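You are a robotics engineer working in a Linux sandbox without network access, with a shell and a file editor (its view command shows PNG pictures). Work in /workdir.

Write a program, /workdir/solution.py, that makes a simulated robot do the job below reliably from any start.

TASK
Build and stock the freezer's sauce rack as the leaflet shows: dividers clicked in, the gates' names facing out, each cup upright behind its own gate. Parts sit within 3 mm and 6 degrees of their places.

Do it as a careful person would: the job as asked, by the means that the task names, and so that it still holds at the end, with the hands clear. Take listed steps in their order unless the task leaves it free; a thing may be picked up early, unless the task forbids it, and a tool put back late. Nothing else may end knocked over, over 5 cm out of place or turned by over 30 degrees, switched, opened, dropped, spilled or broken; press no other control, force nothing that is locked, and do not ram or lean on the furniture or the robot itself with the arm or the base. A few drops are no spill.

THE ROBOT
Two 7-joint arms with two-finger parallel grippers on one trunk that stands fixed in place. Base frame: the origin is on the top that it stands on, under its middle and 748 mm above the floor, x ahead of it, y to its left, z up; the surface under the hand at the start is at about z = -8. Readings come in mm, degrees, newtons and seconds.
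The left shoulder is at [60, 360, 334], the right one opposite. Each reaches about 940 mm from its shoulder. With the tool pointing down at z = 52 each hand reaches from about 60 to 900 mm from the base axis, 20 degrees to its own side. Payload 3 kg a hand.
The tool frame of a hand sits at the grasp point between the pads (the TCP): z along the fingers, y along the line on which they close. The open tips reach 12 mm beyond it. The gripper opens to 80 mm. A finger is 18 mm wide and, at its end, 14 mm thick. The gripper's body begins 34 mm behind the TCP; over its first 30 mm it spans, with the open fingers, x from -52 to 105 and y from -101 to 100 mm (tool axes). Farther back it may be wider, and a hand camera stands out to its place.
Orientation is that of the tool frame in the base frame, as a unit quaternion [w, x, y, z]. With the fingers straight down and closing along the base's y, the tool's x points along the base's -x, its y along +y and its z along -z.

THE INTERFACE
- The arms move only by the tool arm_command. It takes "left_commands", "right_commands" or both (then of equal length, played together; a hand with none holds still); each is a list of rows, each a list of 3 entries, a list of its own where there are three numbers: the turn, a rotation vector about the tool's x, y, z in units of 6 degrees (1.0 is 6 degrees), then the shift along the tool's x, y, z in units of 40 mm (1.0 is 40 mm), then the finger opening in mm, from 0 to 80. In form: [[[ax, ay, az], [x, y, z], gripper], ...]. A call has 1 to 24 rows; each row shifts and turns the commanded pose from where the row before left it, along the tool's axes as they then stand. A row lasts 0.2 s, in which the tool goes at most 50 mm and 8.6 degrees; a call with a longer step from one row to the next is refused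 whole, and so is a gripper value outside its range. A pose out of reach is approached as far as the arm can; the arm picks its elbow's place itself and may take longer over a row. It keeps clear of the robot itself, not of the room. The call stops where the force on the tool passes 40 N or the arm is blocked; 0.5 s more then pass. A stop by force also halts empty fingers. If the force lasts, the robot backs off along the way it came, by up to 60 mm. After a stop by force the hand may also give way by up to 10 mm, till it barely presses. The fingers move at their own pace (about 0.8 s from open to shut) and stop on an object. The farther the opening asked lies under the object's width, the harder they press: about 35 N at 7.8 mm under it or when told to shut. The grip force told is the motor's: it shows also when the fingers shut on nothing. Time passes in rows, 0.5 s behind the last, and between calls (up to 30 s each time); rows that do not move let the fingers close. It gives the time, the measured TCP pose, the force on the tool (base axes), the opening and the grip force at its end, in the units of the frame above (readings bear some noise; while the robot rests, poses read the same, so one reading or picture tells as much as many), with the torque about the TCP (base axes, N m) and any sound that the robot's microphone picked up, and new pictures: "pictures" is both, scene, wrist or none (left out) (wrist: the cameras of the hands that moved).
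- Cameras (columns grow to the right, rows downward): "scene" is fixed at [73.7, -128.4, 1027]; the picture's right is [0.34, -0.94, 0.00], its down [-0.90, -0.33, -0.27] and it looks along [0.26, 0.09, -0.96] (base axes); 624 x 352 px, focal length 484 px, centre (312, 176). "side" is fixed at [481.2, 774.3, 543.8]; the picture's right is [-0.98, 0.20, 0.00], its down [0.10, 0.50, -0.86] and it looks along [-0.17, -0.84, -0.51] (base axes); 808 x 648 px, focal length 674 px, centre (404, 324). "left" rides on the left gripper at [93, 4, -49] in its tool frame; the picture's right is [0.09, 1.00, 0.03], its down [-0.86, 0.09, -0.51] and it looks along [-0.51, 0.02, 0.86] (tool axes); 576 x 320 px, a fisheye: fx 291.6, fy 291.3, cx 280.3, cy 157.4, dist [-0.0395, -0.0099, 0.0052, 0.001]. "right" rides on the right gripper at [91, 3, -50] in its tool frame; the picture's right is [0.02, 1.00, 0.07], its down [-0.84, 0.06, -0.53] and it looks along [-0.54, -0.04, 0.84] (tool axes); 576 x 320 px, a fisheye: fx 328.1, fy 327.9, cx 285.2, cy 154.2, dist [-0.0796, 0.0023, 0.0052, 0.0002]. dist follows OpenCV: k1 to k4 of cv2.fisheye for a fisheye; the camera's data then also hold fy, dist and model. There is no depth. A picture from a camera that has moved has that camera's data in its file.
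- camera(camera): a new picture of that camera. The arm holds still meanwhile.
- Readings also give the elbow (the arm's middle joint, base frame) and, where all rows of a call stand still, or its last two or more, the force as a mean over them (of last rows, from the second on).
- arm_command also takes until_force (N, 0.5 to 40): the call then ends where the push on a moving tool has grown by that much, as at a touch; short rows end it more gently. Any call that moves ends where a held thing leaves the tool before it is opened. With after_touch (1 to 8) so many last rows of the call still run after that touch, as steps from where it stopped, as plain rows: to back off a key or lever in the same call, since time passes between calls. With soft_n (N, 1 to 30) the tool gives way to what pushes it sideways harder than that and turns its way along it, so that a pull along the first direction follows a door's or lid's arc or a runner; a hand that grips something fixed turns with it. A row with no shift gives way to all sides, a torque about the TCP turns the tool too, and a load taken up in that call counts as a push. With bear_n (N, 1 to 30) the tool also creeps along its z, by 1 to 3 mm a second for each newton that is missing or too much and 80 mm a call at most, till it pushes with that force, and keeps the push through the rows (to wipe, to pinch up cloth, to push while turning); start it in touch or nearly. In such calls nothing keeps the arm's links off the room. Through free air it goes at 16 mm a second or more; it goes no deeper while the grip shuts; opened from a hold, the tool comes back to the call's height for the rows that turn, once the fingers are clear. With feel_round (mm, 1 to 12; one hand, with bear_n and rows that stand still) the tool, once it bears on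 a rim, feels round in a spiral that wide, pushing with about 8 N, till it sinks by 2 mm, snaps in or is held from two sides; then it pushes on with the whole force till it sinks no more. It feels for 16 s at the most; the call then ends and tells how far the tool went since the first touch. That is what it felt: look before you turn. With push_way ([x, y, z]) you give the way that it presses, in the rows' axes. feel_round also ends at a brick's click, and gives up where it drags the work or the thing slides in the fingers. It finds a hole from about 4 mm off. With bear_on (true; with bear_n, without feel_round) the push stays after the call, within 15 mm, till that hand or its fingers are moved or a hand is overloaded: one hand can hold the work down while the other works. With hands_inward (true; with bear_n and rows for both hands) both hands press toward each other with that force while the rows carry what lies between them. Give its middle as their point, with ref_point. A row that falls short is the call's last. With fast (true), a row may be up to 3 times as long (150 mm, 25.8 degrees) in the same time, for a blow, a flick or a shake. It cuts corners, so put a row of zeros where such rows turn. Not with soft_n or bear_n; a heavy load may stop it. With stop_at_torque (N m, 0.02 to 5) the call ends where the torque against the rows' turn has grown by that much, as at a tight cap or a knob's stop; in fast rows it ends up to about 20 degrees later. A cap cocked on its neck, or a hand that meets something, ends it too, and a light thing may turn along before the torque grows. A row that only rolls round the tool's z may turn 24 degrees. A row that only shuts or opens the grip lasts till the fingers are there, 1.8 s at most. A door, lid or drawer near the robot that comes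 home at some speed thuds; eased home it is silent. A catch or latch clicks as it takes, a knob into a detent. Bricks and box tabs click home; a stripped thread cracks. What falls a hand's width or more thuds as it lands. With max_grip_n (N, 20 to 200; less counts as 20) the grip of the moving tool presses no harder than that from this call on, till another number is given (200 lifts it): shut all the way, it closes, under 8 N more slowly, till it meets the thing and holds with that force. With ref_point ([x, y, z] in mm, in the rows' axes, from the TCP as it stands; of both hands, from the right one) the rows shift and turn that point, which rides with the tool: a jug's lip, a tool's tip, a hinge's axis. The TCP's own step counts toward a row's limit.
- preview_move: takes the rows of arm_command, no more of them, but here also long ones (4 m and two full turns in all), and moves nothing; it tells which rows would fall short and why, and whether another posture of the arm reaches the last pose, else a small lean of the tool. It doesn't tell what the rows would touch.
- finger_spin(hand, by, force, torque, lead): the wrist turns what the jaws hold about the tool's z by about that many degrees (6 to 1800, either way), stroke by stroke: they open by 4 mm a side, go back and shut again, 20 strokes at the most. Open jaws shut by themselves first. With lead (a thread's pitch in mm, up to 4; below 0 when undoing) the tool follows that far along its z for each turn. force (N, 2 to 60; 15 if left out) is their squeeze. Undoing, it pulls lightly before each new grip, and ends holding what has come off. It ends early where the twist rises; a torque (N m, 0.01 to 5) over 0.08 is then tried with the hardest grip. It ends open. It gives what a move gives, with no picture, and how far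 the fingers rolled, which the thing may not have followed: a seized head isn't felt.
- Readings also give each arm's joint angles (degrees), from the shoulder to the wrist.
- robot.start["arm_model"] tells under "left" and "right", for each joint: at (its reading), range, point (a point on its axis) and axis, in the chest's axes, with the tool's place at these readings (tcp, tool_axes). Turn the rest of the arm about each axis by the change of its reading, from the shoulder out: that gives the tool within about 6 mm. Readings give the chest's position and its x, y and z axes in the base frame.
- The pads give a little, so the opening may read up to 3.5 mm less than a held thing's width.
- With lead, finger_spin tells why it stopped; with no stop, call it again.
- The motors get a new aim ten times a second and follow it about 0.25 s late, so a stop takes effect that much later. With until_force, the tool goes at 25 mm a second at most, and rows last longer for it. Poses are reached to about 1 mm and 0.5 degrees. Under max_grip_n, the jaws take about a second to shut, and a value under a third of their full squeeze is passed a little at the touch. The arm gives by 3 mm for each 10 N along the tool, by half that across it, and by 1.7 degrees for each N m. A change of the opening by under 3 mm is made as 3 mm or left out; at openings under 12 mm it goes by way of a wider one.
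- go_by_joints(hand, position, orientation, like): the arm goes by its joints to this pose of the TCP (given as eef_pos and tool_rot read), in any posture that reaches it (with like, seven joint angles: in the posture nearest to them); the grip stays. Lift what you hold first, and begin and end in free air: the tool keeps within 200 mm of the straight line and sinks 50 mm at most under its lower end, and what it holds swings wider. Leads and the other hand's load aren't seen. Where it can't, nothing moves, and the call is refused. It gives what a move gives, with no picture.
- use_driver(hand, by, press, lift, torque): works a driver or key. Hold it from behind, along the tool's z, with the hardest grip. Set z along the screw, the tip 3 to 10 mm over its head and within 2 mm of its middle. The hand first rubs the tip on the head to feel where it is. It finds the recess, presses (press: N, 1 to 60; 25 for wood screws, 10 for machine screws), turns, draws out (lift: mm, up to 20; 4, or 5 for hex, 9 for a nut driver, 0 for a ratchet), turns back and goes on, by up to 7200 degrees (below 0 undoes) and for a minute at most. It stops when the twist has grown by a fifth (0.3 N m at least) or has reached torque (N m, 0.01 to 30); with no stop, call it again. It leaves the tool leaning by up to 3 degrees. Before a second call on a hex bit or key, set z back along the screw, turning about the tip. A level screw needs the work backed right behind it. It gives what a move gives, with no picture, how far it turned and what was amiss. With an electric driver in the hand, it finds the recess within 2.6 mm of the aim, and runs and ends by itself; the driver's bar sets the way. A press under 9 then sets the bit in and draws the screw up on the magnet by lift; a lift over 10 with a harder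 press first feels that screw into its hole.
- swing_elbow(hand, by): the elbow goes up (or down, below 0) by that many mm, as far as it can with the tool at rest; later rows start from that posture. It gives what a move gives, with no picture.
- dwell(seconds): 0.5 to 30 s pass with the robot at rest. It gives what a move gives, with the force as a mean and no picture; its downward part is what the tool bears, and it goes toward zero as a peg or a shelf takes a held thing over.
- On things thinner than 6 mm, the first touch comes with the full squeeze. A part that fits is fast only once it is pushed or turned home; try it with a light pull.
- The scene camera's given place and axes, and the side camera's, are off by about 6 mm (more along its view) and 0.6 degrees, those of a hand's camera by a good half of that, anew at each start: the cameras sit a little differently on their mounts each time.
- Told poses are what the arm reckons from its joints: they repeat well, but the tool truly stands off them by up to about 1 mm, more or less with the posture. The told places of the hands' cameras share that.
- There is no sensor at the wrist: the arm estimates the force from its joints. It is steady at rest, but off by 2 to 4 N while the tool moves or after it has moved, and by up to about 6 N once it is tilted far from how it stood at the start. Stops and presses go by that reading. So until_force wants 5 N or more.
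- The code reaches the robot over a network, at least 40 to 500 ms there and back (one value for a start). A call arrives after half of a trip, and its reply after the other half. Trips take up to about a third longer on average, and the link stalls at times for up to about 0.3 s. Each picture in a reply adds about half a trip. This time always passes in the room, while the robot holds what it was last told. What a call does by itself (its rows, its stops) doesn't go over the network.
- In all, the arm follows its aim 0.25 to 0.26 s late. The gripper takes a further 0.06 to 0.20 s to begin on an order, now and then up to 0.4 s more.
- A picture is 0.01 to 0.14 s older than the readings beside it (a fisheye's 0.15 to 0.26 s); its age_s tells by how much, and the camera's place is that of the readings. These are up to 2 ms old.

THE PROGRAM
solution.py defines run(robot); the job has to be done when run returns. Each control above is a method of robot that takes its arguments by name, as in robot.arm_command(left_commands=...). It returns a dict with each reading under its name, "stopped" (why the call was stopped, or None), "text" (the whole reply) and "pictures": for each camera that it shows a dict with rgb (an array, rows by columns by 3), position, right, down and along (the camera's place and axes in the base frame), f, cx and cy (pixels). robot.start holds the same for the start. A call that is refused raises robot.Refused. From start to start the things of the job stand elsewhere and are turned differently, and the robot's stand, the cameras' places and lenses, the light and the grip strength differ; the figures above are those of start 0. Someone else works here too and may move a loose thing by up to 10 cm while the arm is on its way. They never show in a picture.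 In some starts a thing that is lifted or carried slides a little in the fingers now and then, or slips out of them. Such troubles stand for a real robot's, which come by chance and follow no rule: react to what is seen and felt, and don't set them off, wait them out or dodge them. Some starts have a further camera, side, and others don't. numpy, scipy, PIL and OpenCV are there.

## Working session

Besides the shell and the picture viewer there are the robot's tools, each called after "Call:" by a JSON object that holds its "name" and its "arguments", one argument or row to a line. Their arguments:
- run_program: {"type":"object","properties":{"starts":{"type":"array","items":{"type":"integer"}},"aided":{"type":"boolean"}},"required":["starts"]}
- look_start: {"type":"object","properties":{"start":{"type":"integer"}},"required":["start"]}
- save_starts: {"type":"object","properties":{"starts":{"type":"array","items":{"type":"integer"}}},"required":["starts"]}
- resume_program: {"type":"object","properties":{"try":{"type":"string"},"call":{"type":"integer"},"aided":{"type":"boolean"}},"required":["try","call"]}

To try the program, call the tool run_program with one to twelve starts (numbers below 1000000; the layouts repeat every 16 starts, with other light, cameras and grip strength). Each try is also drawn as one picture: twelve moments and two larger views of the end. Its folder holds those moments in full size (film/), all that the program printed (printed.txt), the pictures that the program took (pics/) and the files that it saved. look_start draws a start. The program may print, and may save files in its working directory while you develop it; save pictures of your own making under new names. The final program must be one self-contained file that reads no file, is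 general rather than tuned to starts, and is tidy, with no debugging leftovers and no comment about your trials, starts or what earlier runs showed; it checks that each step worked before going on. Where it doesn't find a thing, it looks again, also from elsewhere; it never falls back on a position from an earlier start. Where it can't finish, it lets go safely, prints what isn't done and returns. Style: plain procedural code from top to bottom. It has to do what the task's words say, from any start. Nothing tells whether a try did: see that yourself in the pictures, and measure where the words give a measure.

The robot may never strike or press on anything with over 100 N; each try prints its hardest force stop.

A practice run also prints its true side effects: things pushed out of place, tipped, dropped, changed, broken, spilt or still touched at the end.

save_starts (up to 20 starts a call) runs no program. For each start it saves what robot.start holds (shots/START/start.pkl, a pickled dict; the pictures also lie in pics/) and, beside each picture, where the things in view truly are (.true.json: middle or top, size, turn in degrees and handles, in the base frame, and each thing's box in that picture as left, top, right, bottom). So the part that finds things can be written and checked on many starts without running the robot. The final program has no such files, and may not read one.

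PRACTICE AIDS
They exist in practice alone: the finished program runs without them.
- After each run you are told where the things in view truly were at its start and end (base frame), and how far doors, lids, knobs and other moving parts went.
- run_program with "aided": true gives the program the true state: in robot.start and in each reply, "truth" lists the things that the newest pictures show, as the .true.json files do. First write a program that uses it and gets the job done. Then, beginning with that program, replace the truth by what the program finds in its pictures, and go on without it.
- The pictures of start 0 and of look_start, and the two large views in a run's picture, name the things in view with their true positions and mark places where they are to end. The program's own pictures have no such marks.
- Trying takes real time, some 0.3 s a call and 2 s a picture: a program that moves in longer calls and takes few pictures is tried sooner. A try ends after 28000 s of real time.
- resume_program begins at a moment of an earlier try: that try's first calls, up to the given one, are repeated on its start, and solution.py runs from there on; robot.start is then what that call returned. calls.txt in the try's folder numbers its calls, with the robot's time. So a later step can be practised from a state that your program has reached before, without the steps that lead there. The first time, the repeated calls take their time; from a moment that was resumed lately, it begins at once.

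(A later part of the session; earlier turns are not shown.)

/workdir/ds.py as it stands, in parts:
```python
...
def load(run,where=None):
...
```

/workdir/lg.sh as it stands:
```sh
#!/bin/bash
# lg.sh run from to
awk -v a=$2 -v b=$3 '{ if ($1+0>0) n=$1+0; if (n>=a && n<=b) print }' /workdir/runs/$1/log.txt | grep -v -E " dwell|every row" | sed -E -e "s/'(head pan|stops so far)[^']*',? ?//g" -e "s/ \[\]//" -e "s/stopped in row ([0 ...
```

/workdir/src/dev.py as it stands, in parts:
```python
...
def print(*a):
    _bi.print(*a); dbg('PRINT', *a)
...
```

Call:
{"name": "run_program", "arguments": {
  "starts": [1,4,5,7,10,11,13,14,15],
  "aided": true
}}

```text
start 1: the program ran to its end; ended at 811 s after 595 calls; force stops 0; side effects: none; picture: runs/013_start1/film.png
truly, at the start (base frame, mm): red marinara gate middle [537.0, -186.0, 16.0], turned 94.0 degrees; black back stop middle [474.0, -113.0, 24.0], turned 94.0 degrees; red marinara cup middle [264.0, -252.0, 12.0], turned -65.0 degrees; red marinara cup middle [336.0, -342.0, 12.0], turned -37.0 degrees; red marinara cup middle [257.0, -161.0, 12.0], turned -100.0 degrees; yellow alfredo gate middle [485.0, -267.0, 16.0], turned -86.0 degrees; black back stop middle [479.0, -190.0, 24.0], turned 95.0 degrees; yellow alfredo cup middle [372.0, -234.0, 12.0], turned 87.0 degrees; green pesto gate middle [531.0, -109.0, 16.0], turned -83.0 degrees; black back stop middle [543.0, -263.0, 24.0], turned -86.0 degrees; green pesto cup middle [244.0, -355.0, 12.0], turned -21.0 degrees; green pesto cup middle [167.0, -58.0, 12.0], turned -91.0 degrees; white divider middle [331.0, 358.0, 16.0], turned 101.0 degrees; white divider middle [340.0, 314.0, 16.0], turned 101.0 degrees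; white divider middle [348.0, 271.0, 16.0], turned 101.0 degrees; white divider middle [357.0, 227.0, 16.0], turned 101.0 degrees
truly, at the end (base frame, mm): red marinara gate middle [241.0, 89.0, 16.0], turned -78.0 degrees; black back stop middle [410.0, 125.0, 23.0], turned 102.0 degrees; red marinara cup middle [326.0, 107.0, 25.0], turned -67.0 degrees; red marinara cup middle [381.0, 119.0, 25.0], turned -27.0 degrees; red marinara cup middle [270.0, 96.0, 25.0], turned -70.0 degrees; yellow alfredo gate middle [254.0, 27.0, 16.0], turned -78.0 degrees; black back stop middle [314.0, 40.0, 23.0], turned 102.0 degrees; yellow alfredo cup middle [280.0, 33.0, 25.0], turned 160.0 degrees; green pesto gate middle [267.0, -35.0, 16.0], turned -78.0 degrees; black back stop middle [382.0, -11.0, 23.0], turned -78.0 degrees; green pesto cup middle [352.0, -17.0, 25.0], turned -35.0 degrees; green pesto cup middle [297.0, -29.0, 25.0], turned -12.0 degrees; white divider middle [326.0, 140.0, 16.0], turned 102.0 degrees; white divider middle [339.0, 77.0, 16.0], turned 102.0 degrees; white divider middle [352.0, 15.0, 16.0], turned 102.0 degrees; white divider middle [365.0, -47.0, 16.0], turned 102.0 degrees

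start 4: the program ran to its end; ended at 1330 s after 945 calls; force stops 0; side effects: none; picture: runs/013_start4/film.png
truly, at the start (base frame, mm): red marinara gate middle [511.0, -137.0, 17.0], turned 107.0 degrees; black back stop middle [455.0, -154.0, 24.0], turned -73.0 degrees; red marinara cup middle [346.0, -148.0, 12.0], turned -52.0 degrees; red marinara cup middle [179.0, -185.0, 12.0], turned -74.0 degrees; red marinara cup middle [373.0, -352.0, 12.0], turned -111.0 degrees; yellow alfredo gate middle [477.0, -229.0, 17.0], turned 106.0 degrees; black back stop middle [534.0, -212.0, 24.0], turned -70.0 degrees; yellow alfredo cup middle [392.0, -217.0, 12.0], turned 76.0 degrees; green pesto gate middle [556.0, -287.0, 17.0], turned -70.0 degrees; black back stop middle [500.0, -304.0, 24.0], turned -77.0 degrees; green pesto cup middle [223.0, -271.0, 12.0], turned -50.0 degrees; green pesto cup middle [231.0, -370.0, 12.0], turned -161.0 degrees; white divider middle [260.0, 346.0, 16.0], turned 142.0 degrees; white divider middle [296.0, 319.0, 16.0], turned 142.0 degrees; white divider middle [331.0, 291.0, 16.0], turned 142.0 degrees; white divider middle [367.0, 264.0, 16.0], turned 142.0 degrees
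truly, at the end (base frame, mm): red marinara gate middle [238.0, 73.0, 16.0], turned -81.0 degrees; black back stop middle [411.0, 102.0, 23.0], turned -80.0 degrees; red marinara cup middle [269.0, 76.0, 25.0], turned -7.0 degrees; red marinara cup middle [325.0, 88.0, 25.0], turned -64.0 degrees; red marinara cup middle [381.0, 96.0, 25.0], turned 78.0 degrees; yellow alfredo gate middle [249.0, 9.0, 16.0], turned -81.0 degrees; black back stop middle [312.0, 19.0, 24.0], turned -80.0 degrees; yellow alfredo cup middle [286.0, 12.0, 27.0], turned -175.0 degrees; green pesto gate middle [259.0, -55.0, 16.0], turned -80.0 degrees; black back stop middle [377.0, -36.0, 23.0], turned -80.0 degrees; green pesto cup middle [350.0, -166.0, 16.0], turned 14.0 degrees; green pesto cup middle [231.0, -370.0, 12.0], turned -161.0 degrees; white divider middle [327.0, 120.0, 16.0], turned 100.0 degrees; white divider middle [337.0, 56.0, 16.0], turned 100.0 degrees; white divider middle [348.0, -7.0, 16.0], turned 100.0 degrees; white divider middle [359.0, -71.0, 16.0], turned 100.0 degrees
Not done: a green cup was lost 709

start 5: the program ran to its end; ended at 307 s after 200 calls; force stops 0; side effects: lane deck was left turned round; picture: runs/013_start5/film.png
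truly, at the start (base frame, mm): red marinara gate middle [405.0, -292.0, 18.0], turned -96.0 degrees; black back stop middle [462.0, -298.0, 25.0], turned -96.0 degrees; red marinara cup middle [156.0, -102.0, 13.0], turned -82.0 degrees; red marinara cup middle [330.0, -283.0, 13.0], turned -103.0 degrees; red marinara cup middle [175.0, -453.0, 13.0], turned -165.0 degrees; yellow alfredo gate middle [389.0, -442.0, 18.0], turned 84.0 degrees; black back stop middle [397.0, -367.0, 25.0], turned 84.0 degrees; yellow alfredo cup middle [289.0, -360.0, 13.0], turned -89.0 degrees; green pesto gate middle [445.0, -448.0, 18.0], turned -96.0 degrees; black back stop middle [454.0, -373.0, 25.0], turned 84.0 degrees; green pesto cup middle [117.0, -188.0, 13.0], turned -88.0 degrees; green pesto cup middle [306.0, -446.0, 13.0], turned -111.0 degrees; white divider middle [384.0, 279.0, 18.0], turned 83.0 degrees; white divider middle [379.0, 236.0, 18.0], turned 83.0 degrees; white divider middle [374.0, 193.0, 18.0], turned 83.0 degrees; white divider middle [369.0, 149.0, 18.0], turned 83.0 degrees
truly, at the end (base frame, mm): red marinara gate middle [485.0, -327.0, 18.0], turned -123.0 degrees; black back stop middle [534.0, -356.0, 25.0], turned -123.0 degrees; red marinara cup middle [64.0, -178.0, 13.0], turned -174.0 degrees; red marinara cup middle [359.0, -337.0, 13.0], turned -151.0 degrees; red marinara cup middle [175.0, -453.0, 13.0], turned -165.0 degrees; yellow alfredo gate middle [404.0, -452.0, 18.0], turned 57.0 degrees; black back stop middle [444.0, -389.0, 25.0], turned 57.0 degrees; yellow alfredo cup middle [289.0, -360.0, 13.0], turned -89.0 degrees; green pesto gate middle [451.0, -483.0, 18.0], turned -123.0 degrees; black back stop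 middle [492.0, -419.0, 25.0], turned 57.0 degrees; green pesto cup middle [119.0, -250.0, 13.0], turned -131.0 degrees; green pesto cup middle [306.0, -446.0, 13.0], turned -111.0 degrees; white divider middle [384.0, 279.0, 18.0], turned 83.0 degrees; white divider middle [83.0, 110.0, -3.0], turned -19.0 degrees; white divider middle [392.0, -157.0, 17.0], turned -101.0 degrees; white divider middle [404.0, -96.0, 17.0], turned -101.0 degrees
Not done: the right arm can't get out of the way 200

start 7: the program ran to its end; ended at 1142 s after 931 calls; force stops 0; side effects: none; picture: runs/013_start7/film.png
truly, at the start (base frame, mm): red marinara gate middle [428.0, -341.0, 18.0], turned 97.0 degrees; black back stop middle [476.0, -260.0, 25.0], turned 97.0 degrees; red marinara cup middle [288.0, -259.0, 14.0], turned -80.0 degrees; red marinara cup middle [236.0, -359.0, 14.0], turned -83.0 degrees; red marinara cup middle [150.0, -478.0, 14.0], turned 105.0 degrees; yellow alfredo gate middle [493.0, -409.0, 18.0], turned 97.0 degrees; black back stop middle [484.0, -334.0, 25.0], turned 97.0 degrees; yellow alfredo cup middle [284.0, -458.0, 14.0], turned 23.0 degrees; green pesto gate middle [420.0, -266.0, 18.0], turned -83.0 degrees; black back stop middle [437.0, -415.0, 25.0], turned 97.0 degrees; green pesto cup middle [342.0, -359.0, 14.0], turned -93.0 degrees; green pesto cup middle [198.0, -275.0, 14.0], turned -106.0 degrees; white divider middle [305.0, 277.0, 18.0], turned 91.0 degrees; white divider middle [306.0, 234.0, 18.0], turned 91.0 degrees; white divider middle [307.0, 191.0, 18.0], turned 91.0 degrees; white divider middle [307.0, 148.0, 18.0], turned 91.0 degrees
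truly, at the end (base frame, mm): red marinara gate middle [242.0, -27.0, 18.0], turned -90.0 degrees; black back stop middle [411.0, -28.0, 25.0], turned 90.0 degrees; red marinara cup middle [272.0, -27.0, 27.0], turned -41.0 degrees; red marinara cup middle [328.0, -28.0, 27.0], turned -176.0 degrees; red marinara cup middle [150.0, -478.0, 14.0], turned 105.0 degrees; yellow alfredo gate middle [241.0, -89.0, 18.0], turned -90.0 degrees; black back stop middle [302.0, -89.0, 25.0], turned 90.0 degrees; yellow alfredo cup middle [270.0, -89.0, 27.0], turned 56.0 degrees; green pesto gate middle [241.0, -151.0, 18.0], turned -90.0 degrees; black back stop middle [356.0, -152.0, 25.0], turned 90.0 degrees; green pesto cup middle [267.0, -147.0, 27.0], turned -52.0 degrees; green pesto cup middle [325.0, -150.0, 30.0], turned -79.0 degrees; white divider middle [334.0, 3.0, 17.0], turned 90.0 degrees; white divider middle [334.0, -59.0, 17.0], turned 90.0 degrees; white divider middle [333.0, -121.0, 17.0], turned 90.0 degrees; white divider middle [333.0, -183.0, 17.0], turned 90.0 degrees
Not done: the cups don't go into place 732

start 10: the program ran to its end; ended at 1306 s after 980 calls; force stops 0; side effects: none; picture: runs/013_start10/film.png
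truly, at the start (base frame, mm): red marinara gate middle [474.0, -311.0, 24.0], turned 96.0 degrees; black back stop middle [482.0, -390.0, 31.0], turned 96.0 degrees; red marinara cup middle [269.0, -293.0, 19.0], turned -83.0 degrees; red marinara cup middle [191.0, -155.0, 19.0], turned -59.0 degrees; red marinara cup middle [362.0, -198.0, 19.0], turned -65.0 degrees; yellow alfredo gate middle [524.0, -225.0, 24.0], turned 96.0 degrees; black back stop middle [533.0, -305.0, 31.0], turned -80.0 degrees; yellow alfredo cup middle [211.0, -412.0, 19.0], turned -118.0 degrees; green pesto gate middle [465.0, -232.0, 24.0], turned 97.0 degrees; black back stop middle [542.0, -384.0, 31.0], turned 93.0 degrees; green pesto cup middle [370.0, -282.0, 19.0], turned -112.0 degrees; green pesto cup middle [321.0, -429.0, 19.0], turned -77.0 degrees; white divider middle [352.0, 283.0, 23.0], turned 85.0 degrees; white divider middle [348.0, 238.0, 23.0], turned 85.0 degrees; white divider middle [344.0, 192.0, 23.0], turned 85.0 degrees; white divider middle [340.0, 146.0, 23.0], turned 85.0 degrees
truly, at the end (base frame, mm): red marinara gate middle [260.0, 35.0, 23.0], turned -87.0 degrees; black back stop middle [328.0, -27.0, 31.0], turned 93.0 degrees; red marinara cup middle [409.0, 43.0, 33.0], turned -75.0 degrees; red marinara cup middle [294.0, 38.0, 33.0], turned -56.0 degrees; red marinara cup middle [352.0, 41.0, 33.0], turned -120.0 degrees; yellow alfredo gate middle [264.0, -31.0, 23.0], turned -87.0 degrees; black back stop middle [440.0, 45.0, 31.0], turned -86.0 degrees; yellow alfredo cup middle [322.0, -436.0, 19.0], turned -141.0 degrees; green pesto gate middle [268.0, -97.0, 23.0], turned -87.0 degrees; black back stop middle [390.0, -90.0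, 31.0], turned 93.0 degrees; green pesto cup middle [301.0, -94.0, 33.0], turned -67.0 degrees; green pesto cup middle [358.0, -92.0, 33.0], turned -59.0 degrees; white divider middle [356.0, 73.0, 23.0], turned 93.0 degrees; white divider middle [360.0, 7.0, 23.0], turned 93.0 degrees; white divider middle [364.0, -59.0, 23.0], turned 93.0 degrees; white divider middle [368.0, -124.0, 23.0], turned 93.0 degrees
Not done: the cups don't go into place 819

start 11: the program ran to its end; ended at 866 s after 633 calls; force stops 0; side effects: none; picture: runs/013_start11/film.png
truly, at the start (base frame, mm): red marinara gate middle [423.0, -191.0, 15.0], turned 123.0 degrees; black back stop middle [457.0, -346.0, 22.0], turned 119.0 degrees; red marinara cup middle [251.0, -281.0, 10.0], turned -71.0 degrees; red marinara cup middle [301.0, -203.0, 10.0], turned -92.0 degrees; red marinara cup middle [260.0, -407.0, 10.0], turned -66.0 degrees; yellow alfredo gate middle [416.0, -284.0, 15.0], turned -58.0 degrees; black back stop middle [463.0, -253.0, 22.0], turned -57.0 degrees; yellow alfredo cup middle [172.0, -118.0, 10.0], turned -112.0 degrees; green pesto gate middle [376.0, -221.0, 15.0], turned -57.0 degrees; black back stop middle [503.0, -316.0, 22.0], turned -57.0 degrees; green pesto cup middle [356.0, -424.0, 10.0], turned -103.0 degrees; green pesto cup middle [318.0, -332.0, 10.0], turned -85.0 degrees; white divider middle [296.0, 315.0, 14.0], turned 70.0 degrees; white divider middle [282.0, 275.0, 14.0], turned 70.0 degrees; white divider middle [268.0, 234.0, 14.0], turned 70.0 degrees; white divider middle [253.0, 194.0, 14.0], turned 70.0 degrees
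truly, at the end (base frame, mm): red marinara gate middle [219.0, 15.0, 14.0], turned -84.0 degrees; black back stop middle [286.0, -39.0, 21.0], turned 96.0 degrees; red marinara cup middle [301.0, 24.0, 23.0], turned 27.0 degrees; red marinara cup middle [248.0, 18.0, 23.0], turned 0.0 degrees; red marinara cup middle [355.0, 31.0, 23.0], turned 64.0 degrees; yellow alfredo gate middle [226.0, -45.0, 14.0], turned -83.0 degrees; black back stop middle [385.0, 34.0, 21.0], turned -83.0 degrees; yellow alfredo cup middle [261.0, -40.0, 25.0], turned -166.0 degrees; green pesto gate middle [233.0, -107.0, 14.0], turned -83.0 degrees; black back stop middle [345.0, -94.0, 21.0], turned -83.0 degrees; green pesto cup middle [315.0, -97.0, 23.0], turned -90.0 degrees; green pesto cup middle [262.0, -104.0, 23.0], turned 5.0 degrees; white divider middle [305.0, 56.0, 14.0], turned 96.0 degrees; white divider middle [312.0, -5.0, 14.0], turned 96.0 degrees; white divider middle [319.0, -66.0, 14.0], turned 96.0 degrees; white divider middle [326.0, -127.0, 14.0], turned 96.0 degrees

start 13: the program ran to its end; ended at 1984 s after 1394 calls; force stops 8, the hardest at 57 N; side effects: none; picture: runs/013_start13/film.png
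truly, at the start (base frame, mm): red marinara gate middle [533.0, -256.0, 24.0], turned -73.0 degrees; black back stop middle [453.0, -198.0, 32.0], turned 107.0 degrees; red marinara cup middle [357.0, -162.0, 19.0], turned 115.0 degrees; red marinara cup middle [129.0, -168.0, 19.0], turned -101.0 degrees; red marinara cup middle [421.0, -363.0, 19.0], turned -67.0 degrees; yellow alfredo gate middle [557.0, -332.0, 24.0], turned 107.0 degrees; black back stop middle [476.0, -274.0, 32.0], turned -73.0 degrees; yellow alfredo cup middle [305.0, -416.0, 19.0], turned -82.0 degrees; green pesto gate middle [510.0, -180.0, 24.0], turned -76.0 degrees; black back stop middle [500.0, -350.0, 32.0], turned 110.0 degrees; green pesto cup middle [178.0, -307.0, 19.0], turned 140.0 degrees; green pesto cup middle [368.0, -277.0, 19.0], turned -83.0 degrees; white divider middle [301.0, 356.0, 24.0], turned 98.0 degrees; white divider middle [308.0, 311.0, 24.0], turned 98.0 degrees; white divider middle [314.0, 265.0, 24.0], turned 98.0 degrees; white divider middle [321.0, 220.0, 24.0], turned 98.0 degrees
truly, at the end (base frame, mm): red marinara gate middle [533.0, -256.0, 24.0], turned -73.0 degrees; black back stop middle [453.0, -198.0, 32.0], turned 107.0 degrees; red marinara cup middle [357.0, -162.0, 19.0], turned 115.0 degrees; red marinara cup middle [129.0, -168.0, 19.0], turned -101.0 degrees; red marinara cup middle [421.0, -363.0, 19.0], turned -67.0 degrees; yellow alfredo gate middle [557.0, -332.0, 24.0], turned 107.0 degrees; black back stop middle [476.0, -274.0, 32.0], turned -73.0 degrees; yellow alfredo cup middle [305.0, -416.0, 19.0], turned -82.0 degrees; green pesto gate middle [510.0, -180.0, 24.0], turned -76.0 degrees; black back stop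 middle [500.0, -350.0, 32.0], turned 110.0 degrees; green pesto cup middle [178.0, -307.0, 19.0], turned 140.0 degrees; green pesto cup middle [368.0, -277.0, 19.0], turned -83.0 degrees; white divider middle [298.0, 359.0, 24.0], turned 99.0 degrees; white divider middle [294.0, 82.0, 23.0], turned 104.0 degrees; white divider middle [309.0, 18.0, 23.0], turned 104.0 degrees; white divider middle [324.0, -46.0, 23.0], turned 103.0 degrees
Not done: the dividers don't go into place 1394

start 14: the program ran to its end; ended at 959 s after 983 calls; force stops 0; side effects: none; picture: runs/013_start14/film.png
truly, at the start (base frame, mm): red marinara gate middle [450.0, -195.0, 18.0], turned 86.0 degrees; black back stop middle [445.0, -274.0, 25.0], turned 86.0 degrees; red marinara cup middle [348.0, -402.0, 13.0], turned -85.0 degrees; red marinara cup middle [232.0, -384.0, 13.0], turned -158.0 degrees; red marinara cup middle [206.0, -290.0, 13.0], turned -93.0 degrees; yellow alfredo gate middle [440.0, -353.0, 18.0], turned 86.0 degrees; black back stop middle [504.0, -278.0, 25.0], turned 86.0 degrees; yellow alfredo cup middle [298.0, -236.0, 13.0], turned -73.0 degrees; green pesto gate middle [509.0, -198.0, 18.0], turned 86.0 degrees; black back stop middle [499.0, -357.0, 25.0], turned 86.0 degrees; green pesto cup middle [366.0, -310.0, 13.0], turned -98.0 degrees; green pesto cup middle [376.0, -229.0, 13.0], turned -96.0 degrees; white divider middle [308.0, 323.0, 17.0], turned 93.0 degrees; white divider middle [311.0, 277.0, 17.0], turned 93.0 degrees; white divider middle [313.0, 232.0, 17.0], turned 93.0 degrees; white divider middle [315.0, 186.0, 17.0], turned 93.0 degrees
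truly, at the end (base frame, mm): red marinara gate middle [267.0, 22.0, 17.0], turned -81.0 degrees; black back stop middle [443.0, 52.0, 25.0], turned 100.0 degrees; red marinara cup middle [299.0, 26.0, 27.0], turned 16.0 degrees; red marinara cup middle [412.0, 45.0, 27.0], turned -146.0 degrees; red marinara cup middle [354.0, 37.0, 27.0], turned -103.0 degrees; yellow alfredo gate middle [278.0, -43.0, 17.0], turned -80.0 degrees; black back stop middle [340.0, -31.0, 25.0], turned 100.0 degrees; yellow alfredo cup middle [308.0, -38.0, 27.0], turned -29.0 degrees; green pesto gate middle [288.0, -106.0, 17.0], turned -81.0 degrees; black back stop middle [408.0, -87.0, 25.0], turned 100.0 degrees; green pesto cup middle [374.0, -92.0, 27.0], turned -21.0 degrees; green pesto cup middle [320.0, -102.0, 27.0], turned -42.0 degrees; white divider middle [357.0, 70.0, 17.0], turned 100.0 degrees; white divider middle [368.0, 6.0, 17.0], turned 99.0 degrees; white divider middle [378.0, -58.0, 17.0], turned 100.0 degrees; white divider middle [389.0, -123.0, 17.0], turned 99.0 degrees

start 15: the program ran to its end; ended at 1273 s after 984 calls; force stops 0; side effects: none; picture: runs/013_start15/film.png
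truly, at the start (base frame, mm): red marinara gate middle [456.0, -193.0, 23.0], turned -84.0 degrees; black back stop middle [463.0, -270.0, 31.0], turned 99.0 degrees; red marinara cup middle [345.0, -249.0, 18.0], turned 76.0 degrees; red marinara cup middle [390.0, -362.0, 18.0], turned 165.0 degrees; red marinara cup middle [315.0, -176.0, 18.0], turned -108.0 degrees; yellow alfredo gate middle [514.0, -187.0, 23.0], turned -84.0 degrees; black back stop middle [522.0, -265.0, 31.0], turned -84.0 degrees; yellow alfredo cup middle [241.0, -270.0, 18.0], turned 2.0 degrees; green pesto gate middle [529.0, -342.0, 23.0], turned -84.0 degrees; black back stop middle [471.0, -348.0, 31.0], turned 96.0 degrees; green pesto cup middle [245.0, -173.0, 18.0], turned -83.0 degrees; green pesto cup middle [219.0, -353.0, 18.0], turned -66.0 degrees; white divider middle [369.0, 389.0, 23.0], turned 101.0 degrees; white divider middle [377.0, 345.0, 23.0], turned 101.0 degrees; white divider middle [386.0, 300.0, 23.0], turned 101.0 degrees; white divider middle [394.0, 256.0, 23.0], turned 101.0 degrees
truly, at the end (base frame, mm): red marinara gate middle [242.0, 85.0, 23.0], turned -96.0 degrees; black back stop middle [417.0, 65.0, 30.0], turned 84.0 degrees; red marinara cup middle [330.0, 75.0, 32.0], turned 77.0 degrees; red marinara cup middle [384.0, 69.0, 32.0], turned 166.0 degrees; red marinara cup middle [273.0, 81.0, 32.0], turned -95.0 degrees; yellow alfredo gate middle [235.0, 20.0, 23.0], turned -97.0 degrees; black back stop middle [297.0, 14.0, 30.0], turned -96.0 degrees; yellow alfredo cup middle [249.0, -171.0, 18.0], turned 27.0 degrees; green pesto gate middle [228.0, -43.0, 23.0], turned -96.0 degrees; black back stop middle [346.0, -56.0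, 30.0], turned 84.0 degrees; green pesto cup middle [260.0, -46.0, 32.0], turned -53.0 degrees; green pesto cup middle [219.0, -353.0, 18.0], turned -66.0 degrees; white divider middle [341.0, 106.0, 22.0], turned 84.0 degrees; white divider middle [333.0, 42.0, 22.0], turned 84.0 degrees; white divider middle [326.0, -22.0, 22.0], turned 84.0 degrees; white divider middle [319.0, -86.0, 22.0], turned 84.0 degrees
Not done: the cups don't go into place 704
```

```bash
cd /workdir; W=170 ./lg.sh 013_start5 158 200 q; grep -h "^real" runs/013*/log.txt | cut -c1-50
```

```text
158 246.7 arm r approach [455.6,-415.5,377.2] F [-0.3,2.0,0.6] o 80.0 0.1 q [-7,-28,0,140,0,68,-8] 
159 249.2 go_ r approach [372.4,-44.2,249.8] F [1.0,2.3,-0.9] o 80.0 0.2 q [21,4,16,125,19,79,29] 
161 camera right look
162 253.1 go_ r park [456.2,-414.6,377.5] F [0.3,0.6,0.5] o 80.0 0.0 q [-8,-28,0,140,0,68,-8] 
163 254.5 arm l approach [455.4,415.6,376.9] F [-0.6,1.0,1.1] o 80.0 0.1 q [-8,-28,0,140,0,68,-8] 
164 257.2 go_ l approach [314.7,-2.9,260.9] F [-1.0,2.1,1.3] o 80.0 0.2 q [33,-9,22,138,3,59,-7] 
166 camera left look
167 261.3 go_ l park [456.0,414.3,377.3] F [-1.6,1.2,1.8] o 80.0 0.0 q [-7,-28,0,140,0,68,-8] 
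168 264.1 go_ r approach [296.8,-84.1,251.1] F [0.4,0.9,0.1] o 80.0 0.0 q [35,-20,15,150,3,60,-13] 
170 camera right look
171 268.4 go_ r approach [432.9,-153.7,105.3] F [-0.4,0.6,0.5] o 80.0 0.0 q [20,7,8,151,-2,22,18] 
173 269.9 arm r pick_up [432.9,-153.9,104.7] F [-0.4,0.6,0.9] o 12.1 0.0 q [20,7,8,151,-3,22,18] 
174 271.1 arm r pick_up [432.3,-153.3,55.7] F [-0.1,1.7,0.2] o 12.1 0.0 q [19,16,8,150,-9,14,23] 
175 273.1 arm r pick_up [432.5,-153.5,30.8] F [0.7,0.3,0.7] o 12.1 0.1 q [21,21,6,149,-11,11,25] 
176 274.3 arm r pick_up [432.4,-153.4,30.8] F [0.8,0.6,1.5] o 3.7 38.9 q [21,21,6,149,-11,11,24] 
177 275.8 arm r pick_up [431.9,-153.5,45.2] F [-1.5,2.4,-10.7] o 3.7 39.0 q [22,18,5,150,-12,12,26] 
178 277.1 arm r rise [431.3,-153.6,104.9] F [-1.6,1.1,-12.0] o 4.7 39.0 q [18,7,10,152,-7,22,22] 
179 278.5 go_ r approach [322.5,-50.9,106.4] F [2.8,0.1,-9.5] o 4.0 39.4 q [29,4,19,155,-8,21,42] 
181 279.8 arm r lower_till_touch [325.2,-50.2,61.3] F [7.8,-0.6,-3.3] o 3.7 39.0 q [31,14,16,153,-12,14,44] 
182 281.9 arm r lower_till_touch [325.2,-51.0,46.4] F [2.9,0.2,-8.4] o 3.1 38.8 q [32,17,13,153,-14,12,47] ["TOUCH
183 282.7 arm r rise [322.8,-50.8,59.8] F [-0.8,3.2,-10.5] o 3.1 39.2 q [34,14,13,154,-15,13,48] 
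184 283.5 arm r lower_till_touch [322.6,-54.9,59.9] F [-0.1,3.9,-10.1] o 3.1 39.4 q [33,13,13,154,-15,13,48] 
185 285.0 arm r lower_till_touch [323.3,-55.5,53.2] F [0.9,1.5,-7.8] o 3.1 39.0 q [32,15,13,154,-15,12,47] ["TOUCH
186 285.8 arm r rise [322.3,-55.2,58.5] F [1.0,3.2,-8.7] o 3.1 38.4 q [33,14,13,154,-15,12,48] 
187 286.6 arm r lower_till_touch [322.9,-51.4,58.1] F [3.9,-0.4,-7.9] o 3.1 39.3 q [33,14,14,154,-15,13,47] 
188 288.5 arm r lower_till_touch [323.2,-50.6,47.3] F [2.8,-0.6,-6.9] o 3.1 39.1 q [33,16,13,153,-15,12,47] ["TOUCH
189 290.1 arm r press_home [324.0,-50.4,43.8] F [5.7,-4.0,4.8] o 3.1 39.0 q [33,17,13,153,-16,11,48] 
190 291.1 arm r press_home [324.4,-50.4,42.4] F [6.0,-4.1,5.0] o 3.1 39.1 q [33,17,12,153,-16,11,48] 
191 292.1 arm r press_home [324.6,-50.3,40.1] F [9.0,-2.9,6.1] o 3.1 38.9 q [33,18,12,153,-16,10,48] 
192 293.2 arm r press_home [324.3,-50.0,41.7] F [2.6,-2.4,0.4] o 3.1 39.2 q [34,18,11,153,-17,10,48] 
193 294.8 arm r rise [320.8,-50.0,105.3] F [-1.0,0.6,-9.9] o 3.7 39.3 q [29,4,20,155,-6,21,41] 
194 297.0 go_ r approach [374.4,-65.1,212.8] F [-0.6,2.0,-13.1] o 4.7 38.9 q [20,8,18,126,11,77,20] 
196 camera right look
197 300.6 go_ r approach [325.4,-50.7,109.4] F [5.4,0.5,-3.4] o 3.1 38.9 q [28,4,21,155,-2,22,38] 
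198 305.6 go_ r approach [322.5,-51.8,106.8] F [-4.0,-1.4,-7.1] o 11.8 39.1 q [27,4,21,155,-2,22,-140] 
200 307.4 go_ r park [374.2,-85.4,141.1] F [-0.1,0.8,0.7] o 0.0 28.3 q [24,-1,18,153,1,28,-127] ['stopped (right hand): the held thing left the tool; the commanded pose i
PRINT Not done: the right arm can't get out of the way 200
real 284.91550064086914 cpu 36.442412371 {'origin': array([ 240.21,-102.25,   7.28]),'yaw': np.float64(13.322626651873628),'scale': np.float64(0.9902043505456651),'mount'
real 688.7624406814575 cpu 75.450581437 {'origin':
real 1113.0166580677032 cpu 132.00370142699998 {'o
real 710.2175269126892 cpu 82.540077763 {'origin':
real 2209.549613237381 cpu 64.662993988 {'origin':
real 826.0859689712524 cpu 127.03291650999999 {'or
real 1142.783332824707 cpu 169.67950811999998 {'or
real 1174.1516530513763 cpu 160.760866894 {'origin
real 284.91550064086914 cpu 36.442412371 {'origin'
real 964.4345197677612 cpu 117.05922757100001 {'or
```

View /workdir/runs/013_start5/film.png

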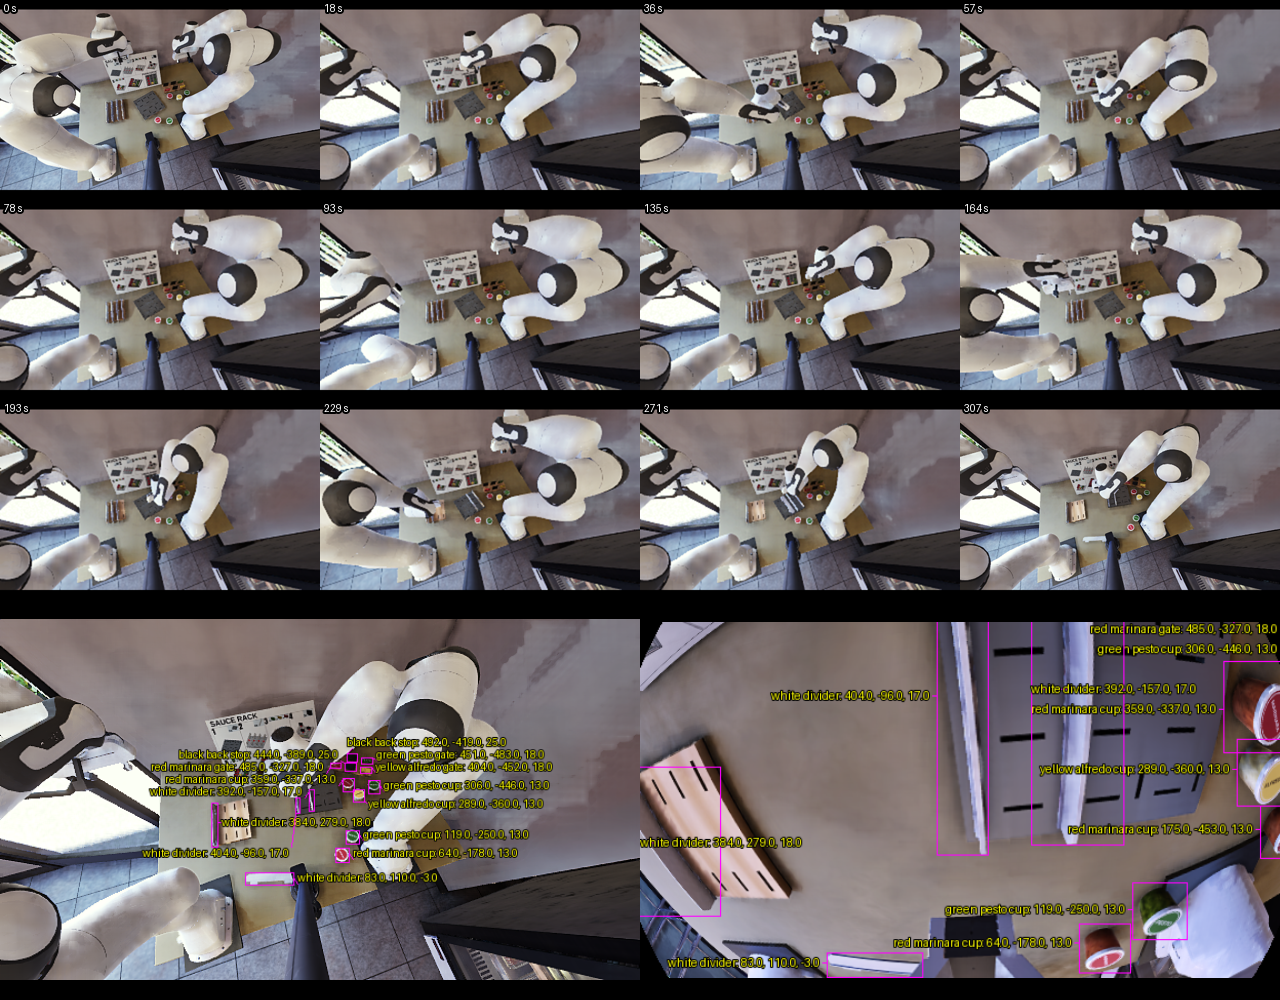

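```bash
cd /workdir && W=130 ./lg.sh 013_start5 146 156; echo; for s in 1 4 5 7 10 11 13 14 15; do echo "== $s" $(grep -E "held thing|hardest|force on the tool passed|blocked|REFUSED|short" runs/013_start$s/log.txt | awk '{print $1":"$3":"$5}' | cut -d'<' -f1 | head -20); done; grep -h follow runs/013_start{1,4,7,13,14}/log.txt | grep -v -E "^[0-9]" | sed -E 's/([0-9]\.[0-9]{2})[0-9]+/\1/g' | head -30
```

```text
146 226.7 go_ l approach [378.9,236.5,105.8] F [-0.7,0.5,-0.6] o 11.8 0.1 
148 227.6 arm l pick_up [378.9,236.3,105.7] F [-0.6,0.6,-0.6] o 11.8 0.1 
149 228.8 arm l pick_up [379.4,236.5,56.6] F [-1.2,-1.9,2.4] o 11.8 0.2 
150 230.8 arm l pick_up [379.5,236.5,30.8] F [-1.9,-0.3,2.2] o 11.8 0.0 
151 231.8 arm l pick_up [379.4,236.3,31.9] F [-1.8,0.0,3.6] o 3.7 39.1 
152 233.2 arm l pick_up [379.2,236.6,46.6] F [-2.6,-1.4,0.1] o 3.7 39.2 
153 234.6 arm l rise [378.8,236.6,104.8] F [-0.4,-0.2,0.5] o 3.7 39.0 
154 237.1 go_ l approach [324.3,-48.8,104.9] F [-2.3,0.8,1.2] o 0.0 30.2 ['stopped (left hand): the held thing left the tool; the 
155 242.0 go_ l approach [322.9,-50.6,105.2] F [-2.5,0.8,1.4] o 0.0 30.7 

== 1 87:go_:approach 89:right: 90:go_:approach 92:right: 93:go_:approach 95:right: 96:go_:approach 98:right: 398:go_by_joints:[ 399:go_by_joints:[ 400:go_by_joints:[ 400:go_by_joints:[ 400:go_by_joints:[ 400:go_by_joints:[ 400:go_by_joints:[ 400:go_by_joints:[ 400:go_by_joints:[ 400:go_by_joints:[ 400:go_by_joints:[ 400:go_by_joints:[
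== 4 88:go_:approach 90:right: 91:go_:approach 93:right: 94:go_:approach 96:right: 137:go_:approach 139:right: 140:go_:approach 142:right: 143:go_:approach 145:right: 182:go_:approach 184:right: 185:go_:approach 187:right: 188:go_:approach 190:right: 469:arm:rise 505:go_by_joints:[
== 5 88:go_:approach 90:right: 91:go_:approach 93:right: 94:go_:approach 96:right: 154:go_:approach 200:go_:park
== 7 87:go_:approach 89:right: 90:go_:approach 92:right: 93:go_:approach 95:right: 371:go_by_joints:[ 372:go_by_joints:[ 373:go_by_joints:[ 373:go_by_joints:[ 374:go_by_joints:[ 374:go_by_joints:[ 375:go_by_joints:[ 375:go_by_joints:[ 375:go_by_joints:[ 375:go_by_joints:[ 375:go_by_joints:[ 376:go_by_joints:[ 397:go_by_joints:[ 398:go_by_joints:[
== 10 89:go_:approach 91:right: 92:go_:approach 94:right: 95:go_:approach 97:right: 357:go_by_joints:[ 358:go_by_joints:[ 359:go_by_joints:[ 360:go_by_joints:[ 360:go_by_joints:[ 360:go_by_joints:[ 360:go_by_joints:[ 360:go_by_joints:[ 360:go_by_joints:[ 360:go_by_joints:[ 360:go_by_joints:[ 360:go_by_joints:[ 360:go_by_joints:[ 360:go_by_joints:[
== 11 87:go_:approach 89:right: 90:go_:approach 92:right: 93:go_:approach 95:right: 96:go_:approach 98:right: 431:go_by_joints:[ 432:go_by_joints:[ 433:go_by_joints:[ 433:go_by_joints:[ 434:go_by_joints:[ 434:go_by_joints:[ 435:go_by_joints:[ 435:go_by_joints:[64. 436:go_by_joints:[64. 437:go_by_joints:[64. 437:go_by_joints:[ 437:go_by_joints:[
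== 13 111:go_:approach 113:right: 114:go_:approach 116:right: 117:go_:approach 119:right: 210:arm:rise 390:arm:pick_up 391:arm:rise 505:arm:lower_till_touch 623:arm:lower_till_touch 661:arm:lower_till_touch 701:arm:lower_till_touch 781:arm:lower_till_touch 819:arm:lower_till_touch 938:arm:lower_till_touch 1094:arm:lower_till_touch
== 14 87:go_:approach 89:right: 90:go_:approach 92:right: 93:go_:approach 95:right: 436:go_by_joints:[ 437:go_by_joints:[ 438:go_by_joints:[ 439:go_by_joints:[ 439:go_by_joints:[ 439:go_by_joints:[ 439:go_by_joints:[ 439:go_by_joints:[ 439:go_by_joints:[ 439:go_by_joints:[ 439:go_by_joints:[ 439:go_by_joints:[ 439:go_by_joints:[ 439:go_by_joints:[
== 15 87:go_:approach 89:right: 90:go_:approach 92:right: 93:go_:approach 95:right: 96:go_:approach 98:right: 99:go_:approach 101:right: 337:go_by_joints:[ 338:go_by_joints:[ 339:go_by_joints:[ 339:go_by_joints:[ 340:go_by_joints:[ 340:go_by_joints:[ 341:go_by_joints:[ 341:go_by_joints:[ 342:go_by_joints:[ 342:go_by_joints:[
follow 12 0.17 0.53 (253.97+26.88j) 11.91 [253.46  26.84   5.23] 11.90
follow 9 0.16 0.52 (253.85+27.23j) 11.85 [253.46  26.84   5.23] 11.90
follow 6 0.12 0.29 (253.70+26.97j) 11.85 [253.46  26.84   5.23] 11.90
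follow 4 4.35 3.50 (253.82+37.52j) 8.64 [253.46  26.84   5.23] 11.90
follow 12 0.39 0.49 (247.91+8.86j) 9.41 [248.06   9.01   4.56] 9.53
follow 9 0.54 0.65 (247.85+8.24j) 9.67 [248.06   9.01   4.56] 9.53
follow 7 4.49 2.33 (247.78+8.68j) 10.54 [248.06   9.01   4.56] 9.53
follow 11 0.30 1.28 (241.46-89.24j) -0.52 [242.4  -88.36   7.45] -0.53
follow 8 0.37 0.56 (241.65-88.53j) -0.62 [241.47 -89.24   7.45] -0.52
follow 7 4.14 2.35 (242.10-83.45j) -2.61 [241.47 -89.24   7.45] -0.52
follow 14 0.58 16.36 (220.51-4.46j) 14.13 [222.29 -22.04  12.44] 15.00
follow 9 0.38 9.64 (215.07+3.22j) 14.27 [220.52  -4.47  12.44] 14.13
follow 9 0.46 2.78 (214.13+5.93j) 14.22 [215.08   3.22  12.44] 14.27
follow 10 0.52 1.75 (213.95+8.00j) 13.99 [214.13   5.93  12.44] 14.22
follow 10 0.41 0.73 (213.96+8.53j) 14.08 [213.96   8.    12.44] 13.99
follow 9 0.37 2.68 (212.88+10.54j) 13.94 [213.96   8.    12.44] 13.99
follow 9 0.44 2.89 (212.41+13.43j) 13.92 [212.88  10.54  12.44] 13.94
follow 7 0.45 2.02 (211.39+15.11j) 13.94 [212.41  13.43  12.44] 13.92
follow 8 0.30 3.42 (209.83+18.73j) 13.66 [211.39  15.12  12.44] 13.94
follow 9 0.37 0.93 (209.59+19.58j) 13.68 [209.84  18.74  12.44] 13.66
follow 8 0.50 1.64 (209.35+21.47j) 13.53 [209.59  19.59  12.44] 13.68
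follow 9 0.39 4.21 (207.38+25.15j) 13.55 [209.36  21.47  12.44] 13.53
follow 9 0.40 1.77 (206.74+26.93j) 13.48 [207.39  25.16  12.44] 13.55
follow 12 0.37 1.02 (277.10-43.06j) 9.50 [277.44 -42.27   6.  ] 9.60
follow 9 0.42 0.42 (277.21-43.27j) 9.54 [277.1  -43.07   6.  ] 9.50
follow 6 0.44 0.44 (277.32-43.30j) 9.59 [277.1  -43.07   6.  ] 9.50
```

```bash
cd /workdir && W=110 ./lg.sh 013_start13 206 214;  W=100 ./lg.sh 013_start13 228 252; python3 - <<'E'
import pickle,numpy as np
d=pickle.load(open('runs/013_start13/rec.pkl','rb'))
last=None
for r in d['rec']:
    if 195<r['n']<420:
        s=str([(t['name'][:9],t['centre'],t['yaw'],t['tilt']) for t in r['truth'] if t['name'].endswith('divider') and t['centre'][1]>100 or 'deck' in t['name']])
        if s!=last: print(r['n'],s)
        last=s
for n in (205,240):
    st=pickle.loads(d['snaps'][n]);print(n,[(p['position'].round(1),p['axes'][:,0].round(3)) for p in st['parts'] if p['kind']=='divider' and p['position'][1]>200])
E
```

```text
206 342.1 arm r lower_till_touch [309.9,34.4,53.4] F [-1.7,-2.4,-3.0] o 2.9 30.1 ["TOUCH
207 343.1 arm r rise [310.3,34.1,54.7] F [1.0,0.8,-13.2] o 2.9 29.9 
208 344.1 arm r lower_till_touch [310.4,35.3,54.3] F [1.4,-2.3,-13.9] o 2.9 30.2 
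209 345.6 arm r lower_till_touch [310.5,36.3,53.4] F [-0.7,-4.6,-2.9] o 2.9 29.8 ["TOUCH
210 347.5 arm r rise [309.6,37.0,114.9] F [1.2,-1.0,0.6] o 0.0 23.7 ['stopped in row 5 (right hand): the held 
211 349.8 go_ r approach [360.8,11.9,228.1] F [0.2,-0.4,-2.1] o 0.0 23.0 
213 camera right look
follow 14 0.5838511830495297 16.36147753266842 (220.51683305295194-4.465094482884234j) 14.137344582606662 [222
214 353.9 go_ r approach [306.8,51.3,115.0] F [0.1,0.6,0.8] o 0.0 23.6 
228 377.6 go_ r approach [306.8,51.9,114.5] F [-0.1,-1.5,0.6] o 79.8 0.1 
230 379.5 arm r pick_up [306.8,52.0,114.8] F [-0.1,-1.5,0.5] o 12.5 0.1 
231 380.8 arm r pick_up [306.9,51.6,62.9] F [0.5,-0.9,0.1] o 12.5 0.1 
232 383.0 arm r pick_up [307.3,51.8,37.3] F [0.9,-1.7,0.4] o 12.5 0.0 
233 384.4 arm r pick_up [307.4,51.2,37.5] F [1.5,-4.4,0.6] o 3.9 29.9 
234 386.0 arm r pick_up [307.3,51.5,47.3] F [1.0,-1.0,-16.9] o 4.4 29.9 
235 387.8 arm r rise [306.4,51.2,114.9] F [0.2,0.8,-17.4] o 4.7 29.8 
236 388.9 go_ r approach [307.4,51.3,114.9] F [0.2,0.5,-16.7] o 4.7 30.2 
238 390.6 arm r lower_till_touch [306.7,51.8,65.9] F [0.7,-0.4,-16.1] o 4.9 30.2 
239 393.3 arm r lower_till_touch [307.0,51.8,38.8] F [0.0,0.3,-13.1] o 3.9 30.2 
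240 394.9 arm r press_home [307.2,51.9,38.2] F [-1.9,-5.5,0.1] o 3.9 29.6 
241 396.1 arm r press_home [307.2,51.9,38.2] F [-3.5,-8.0,7.8] o 3.9 30.0 
242 397.3 arm r press_home [307.2,51.9,38.2] F [-4.6,-10.4,13.7] o 3.9 30.0 
243 398.9 arm r press_home [307.2,51.9,38.2] F [1.2,-1.0,-13.0] o 3.9 30.6 
244 400.9 arm r rise [307.0,51.5,114.5] F [0.3,-1.3,-17.1] o 4.7 29.8 
245 403.2 go_ r approach [359.8,27.1,227.7] F [2.4,-1.6,-19.4] o 4.4 30.3 
247 camera right look
248 407.2 go_ r approach [307.5,51.3,114.5] F [0.5,-0.5,-15.1] o 4.7 29.7 
250 408.9 arm r lower_till_touch [306.3,50.8,65.9] F [0.2,-0.8,-15.8] o 4.7 30.0 
251 411.7 arm r lower_till_touch [307.2,51.8,38.6] F [0.0,1.3,-12.1] o 3.9 29.7 
252 413.3 arm r press_home [307.2,51.8,38.4] F [-2.4,-5.4,3.7] o 3.9 30.1 
213 [('white div', [301.0, 356.0, 24.0], 98.0, 0)]
205 [(array([301.7, 356.6,  13. ]), array([0.99 , 0.142, 0.   ])), (array([308.3, 311.1,  13. ]), array([0.99 , 0.142, 0.   ]))]
240 [(array([301.7, 356.6,  13. ]), array([0.99 , 0.142, 0.   ]))]
```

```bash
cd /workdir && W=150 ./lg.sh 013_start1 396 402 q | awk '!s[$0]++' | head -24; for s in 1 4 7 10 11 14 15; do echo $s $(grep -c REFUSED runs/013_start$s/log.txt) $(grep REFUSED runs/013_start$s/log.txt | sed -E 's/.*\] //' | sort | uniq -c); done; sed -n 396,401p runs/013_start1/calls.txt | cut -c1-200
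```

```text
396 597.5 arm l rise [296.7,-29.0,115.7] F [0.0,-0.2,0.3] o 58.8 0.1 q [43,9,15,146,-5,26,-31] 
398 camera left fill_seat
398 REFUSED go_by_joints approach [ 59.  51.  23.  77. -22.  56. -53.] it found no way there; nothing moved
399 602.7 go_ l approach [279.3,-218.7,122.8] F [-0.9,-1.1,0.0] o 58.8 0.1 q [50,30,20,111,-14,41,-42] 
399 REFUSED go_by_joints approach [ 59.  51.  23.  77. -22.  56. -53.] it found no way there; nothing moved
400 604.2 go_ l approach [259.9,-295.2,121.8] F [-1.4,0.0,0.4] o 58.8 0.0 q [55,40,21,94,-17,48,-48] 
400 REFUSED go_by_joints approach [ 59.  51.  23.  77. -22.  56. -53.] it found no way there; nothing moved
400 REFUSED go_by_joints approach [ 57.  46.  22.  86. -20.  52. -50.] it found no way there; nothing moved
400 REFUSED go_by_joints approach [ 59.  51.  23.  77. -22.  56. -83.] it found no way there; nothing moved
400 REFUSED go_by_joints approach [ 57.  46.  22.  86. -20.  52. -65.] it found no way there; nothing moved
400 REFUSED go_by_joints approach [ 56.  43.  22.  90. -18.  50. -57.] it found no way there; nothing moved
400 REFUSED go_by_joints approach [ 60.  50.  21.  77. -20.  56. -69.] it found no way there; nothing moved
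400 REFUSED go_by_joints approach [ 58.  45.  21.  86. -18.  52. -58.] it found no way there; nothing moved
400 REFUSED go_by_joints approach [ 56.  43.  21.  90. -18.  50. -53.] it found no way there; nothing moved
400 REFUSED go_by_joints approach [  59.   51.   23.   77.  -22.   56. -113.] it found no way there; nothing moved
400 REFUSED go_by_joints approach [ 57.  46.  22.  86. -20.  52. -80.] it found no way there; nothing moved
400 REFUSED go_by_joints approach [ 56.  43.  22.  90. -18.  50. -64.] it found no way there; nothing moved
400 REFUSED go_by_joints approach [ 55.  42.  21.  92. -18.  49. -56.] it found no way there; nothing moved
400 REFUSED go_by_joints approach [ 57.  52.  25.  77. -24.  57. -97.] it found no way there; nothing moved
400 REFUSED go_by_joints approach [ 56.  46.  23.  86. -21.  53. -72.] it found no way there; nothing moved
400 REFUSED go_by_joints approach [ 55.  43.  22.  90. -19.  51. -60.] it found no way there; nothing moved
401 611.7 go_ l approach [256.6,-160.1,116.7] F [0.6,0.0,1.6] o 58.8 0.0 q [53,22,16,126,-11,34,-46] 
1 63 63 it found no way there; nothing moved
4 236 236 it found no way there; nothing moved
7 199 199 it found no way there; nothing moved
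10 161 161 it found no way there; nothing moved
11 86 86 it found no way there; nothing moved
14 341 341 it found no way there; nothing moved
15 280 280 it found no way there; nothing moved
396 597.5 s arm_command
397 598.6 s dwell
398 598.8 s camera
399 602.7 s go_by_joints
400 604.2 s go_by_joints
401 611.7 s go_by_joints
```

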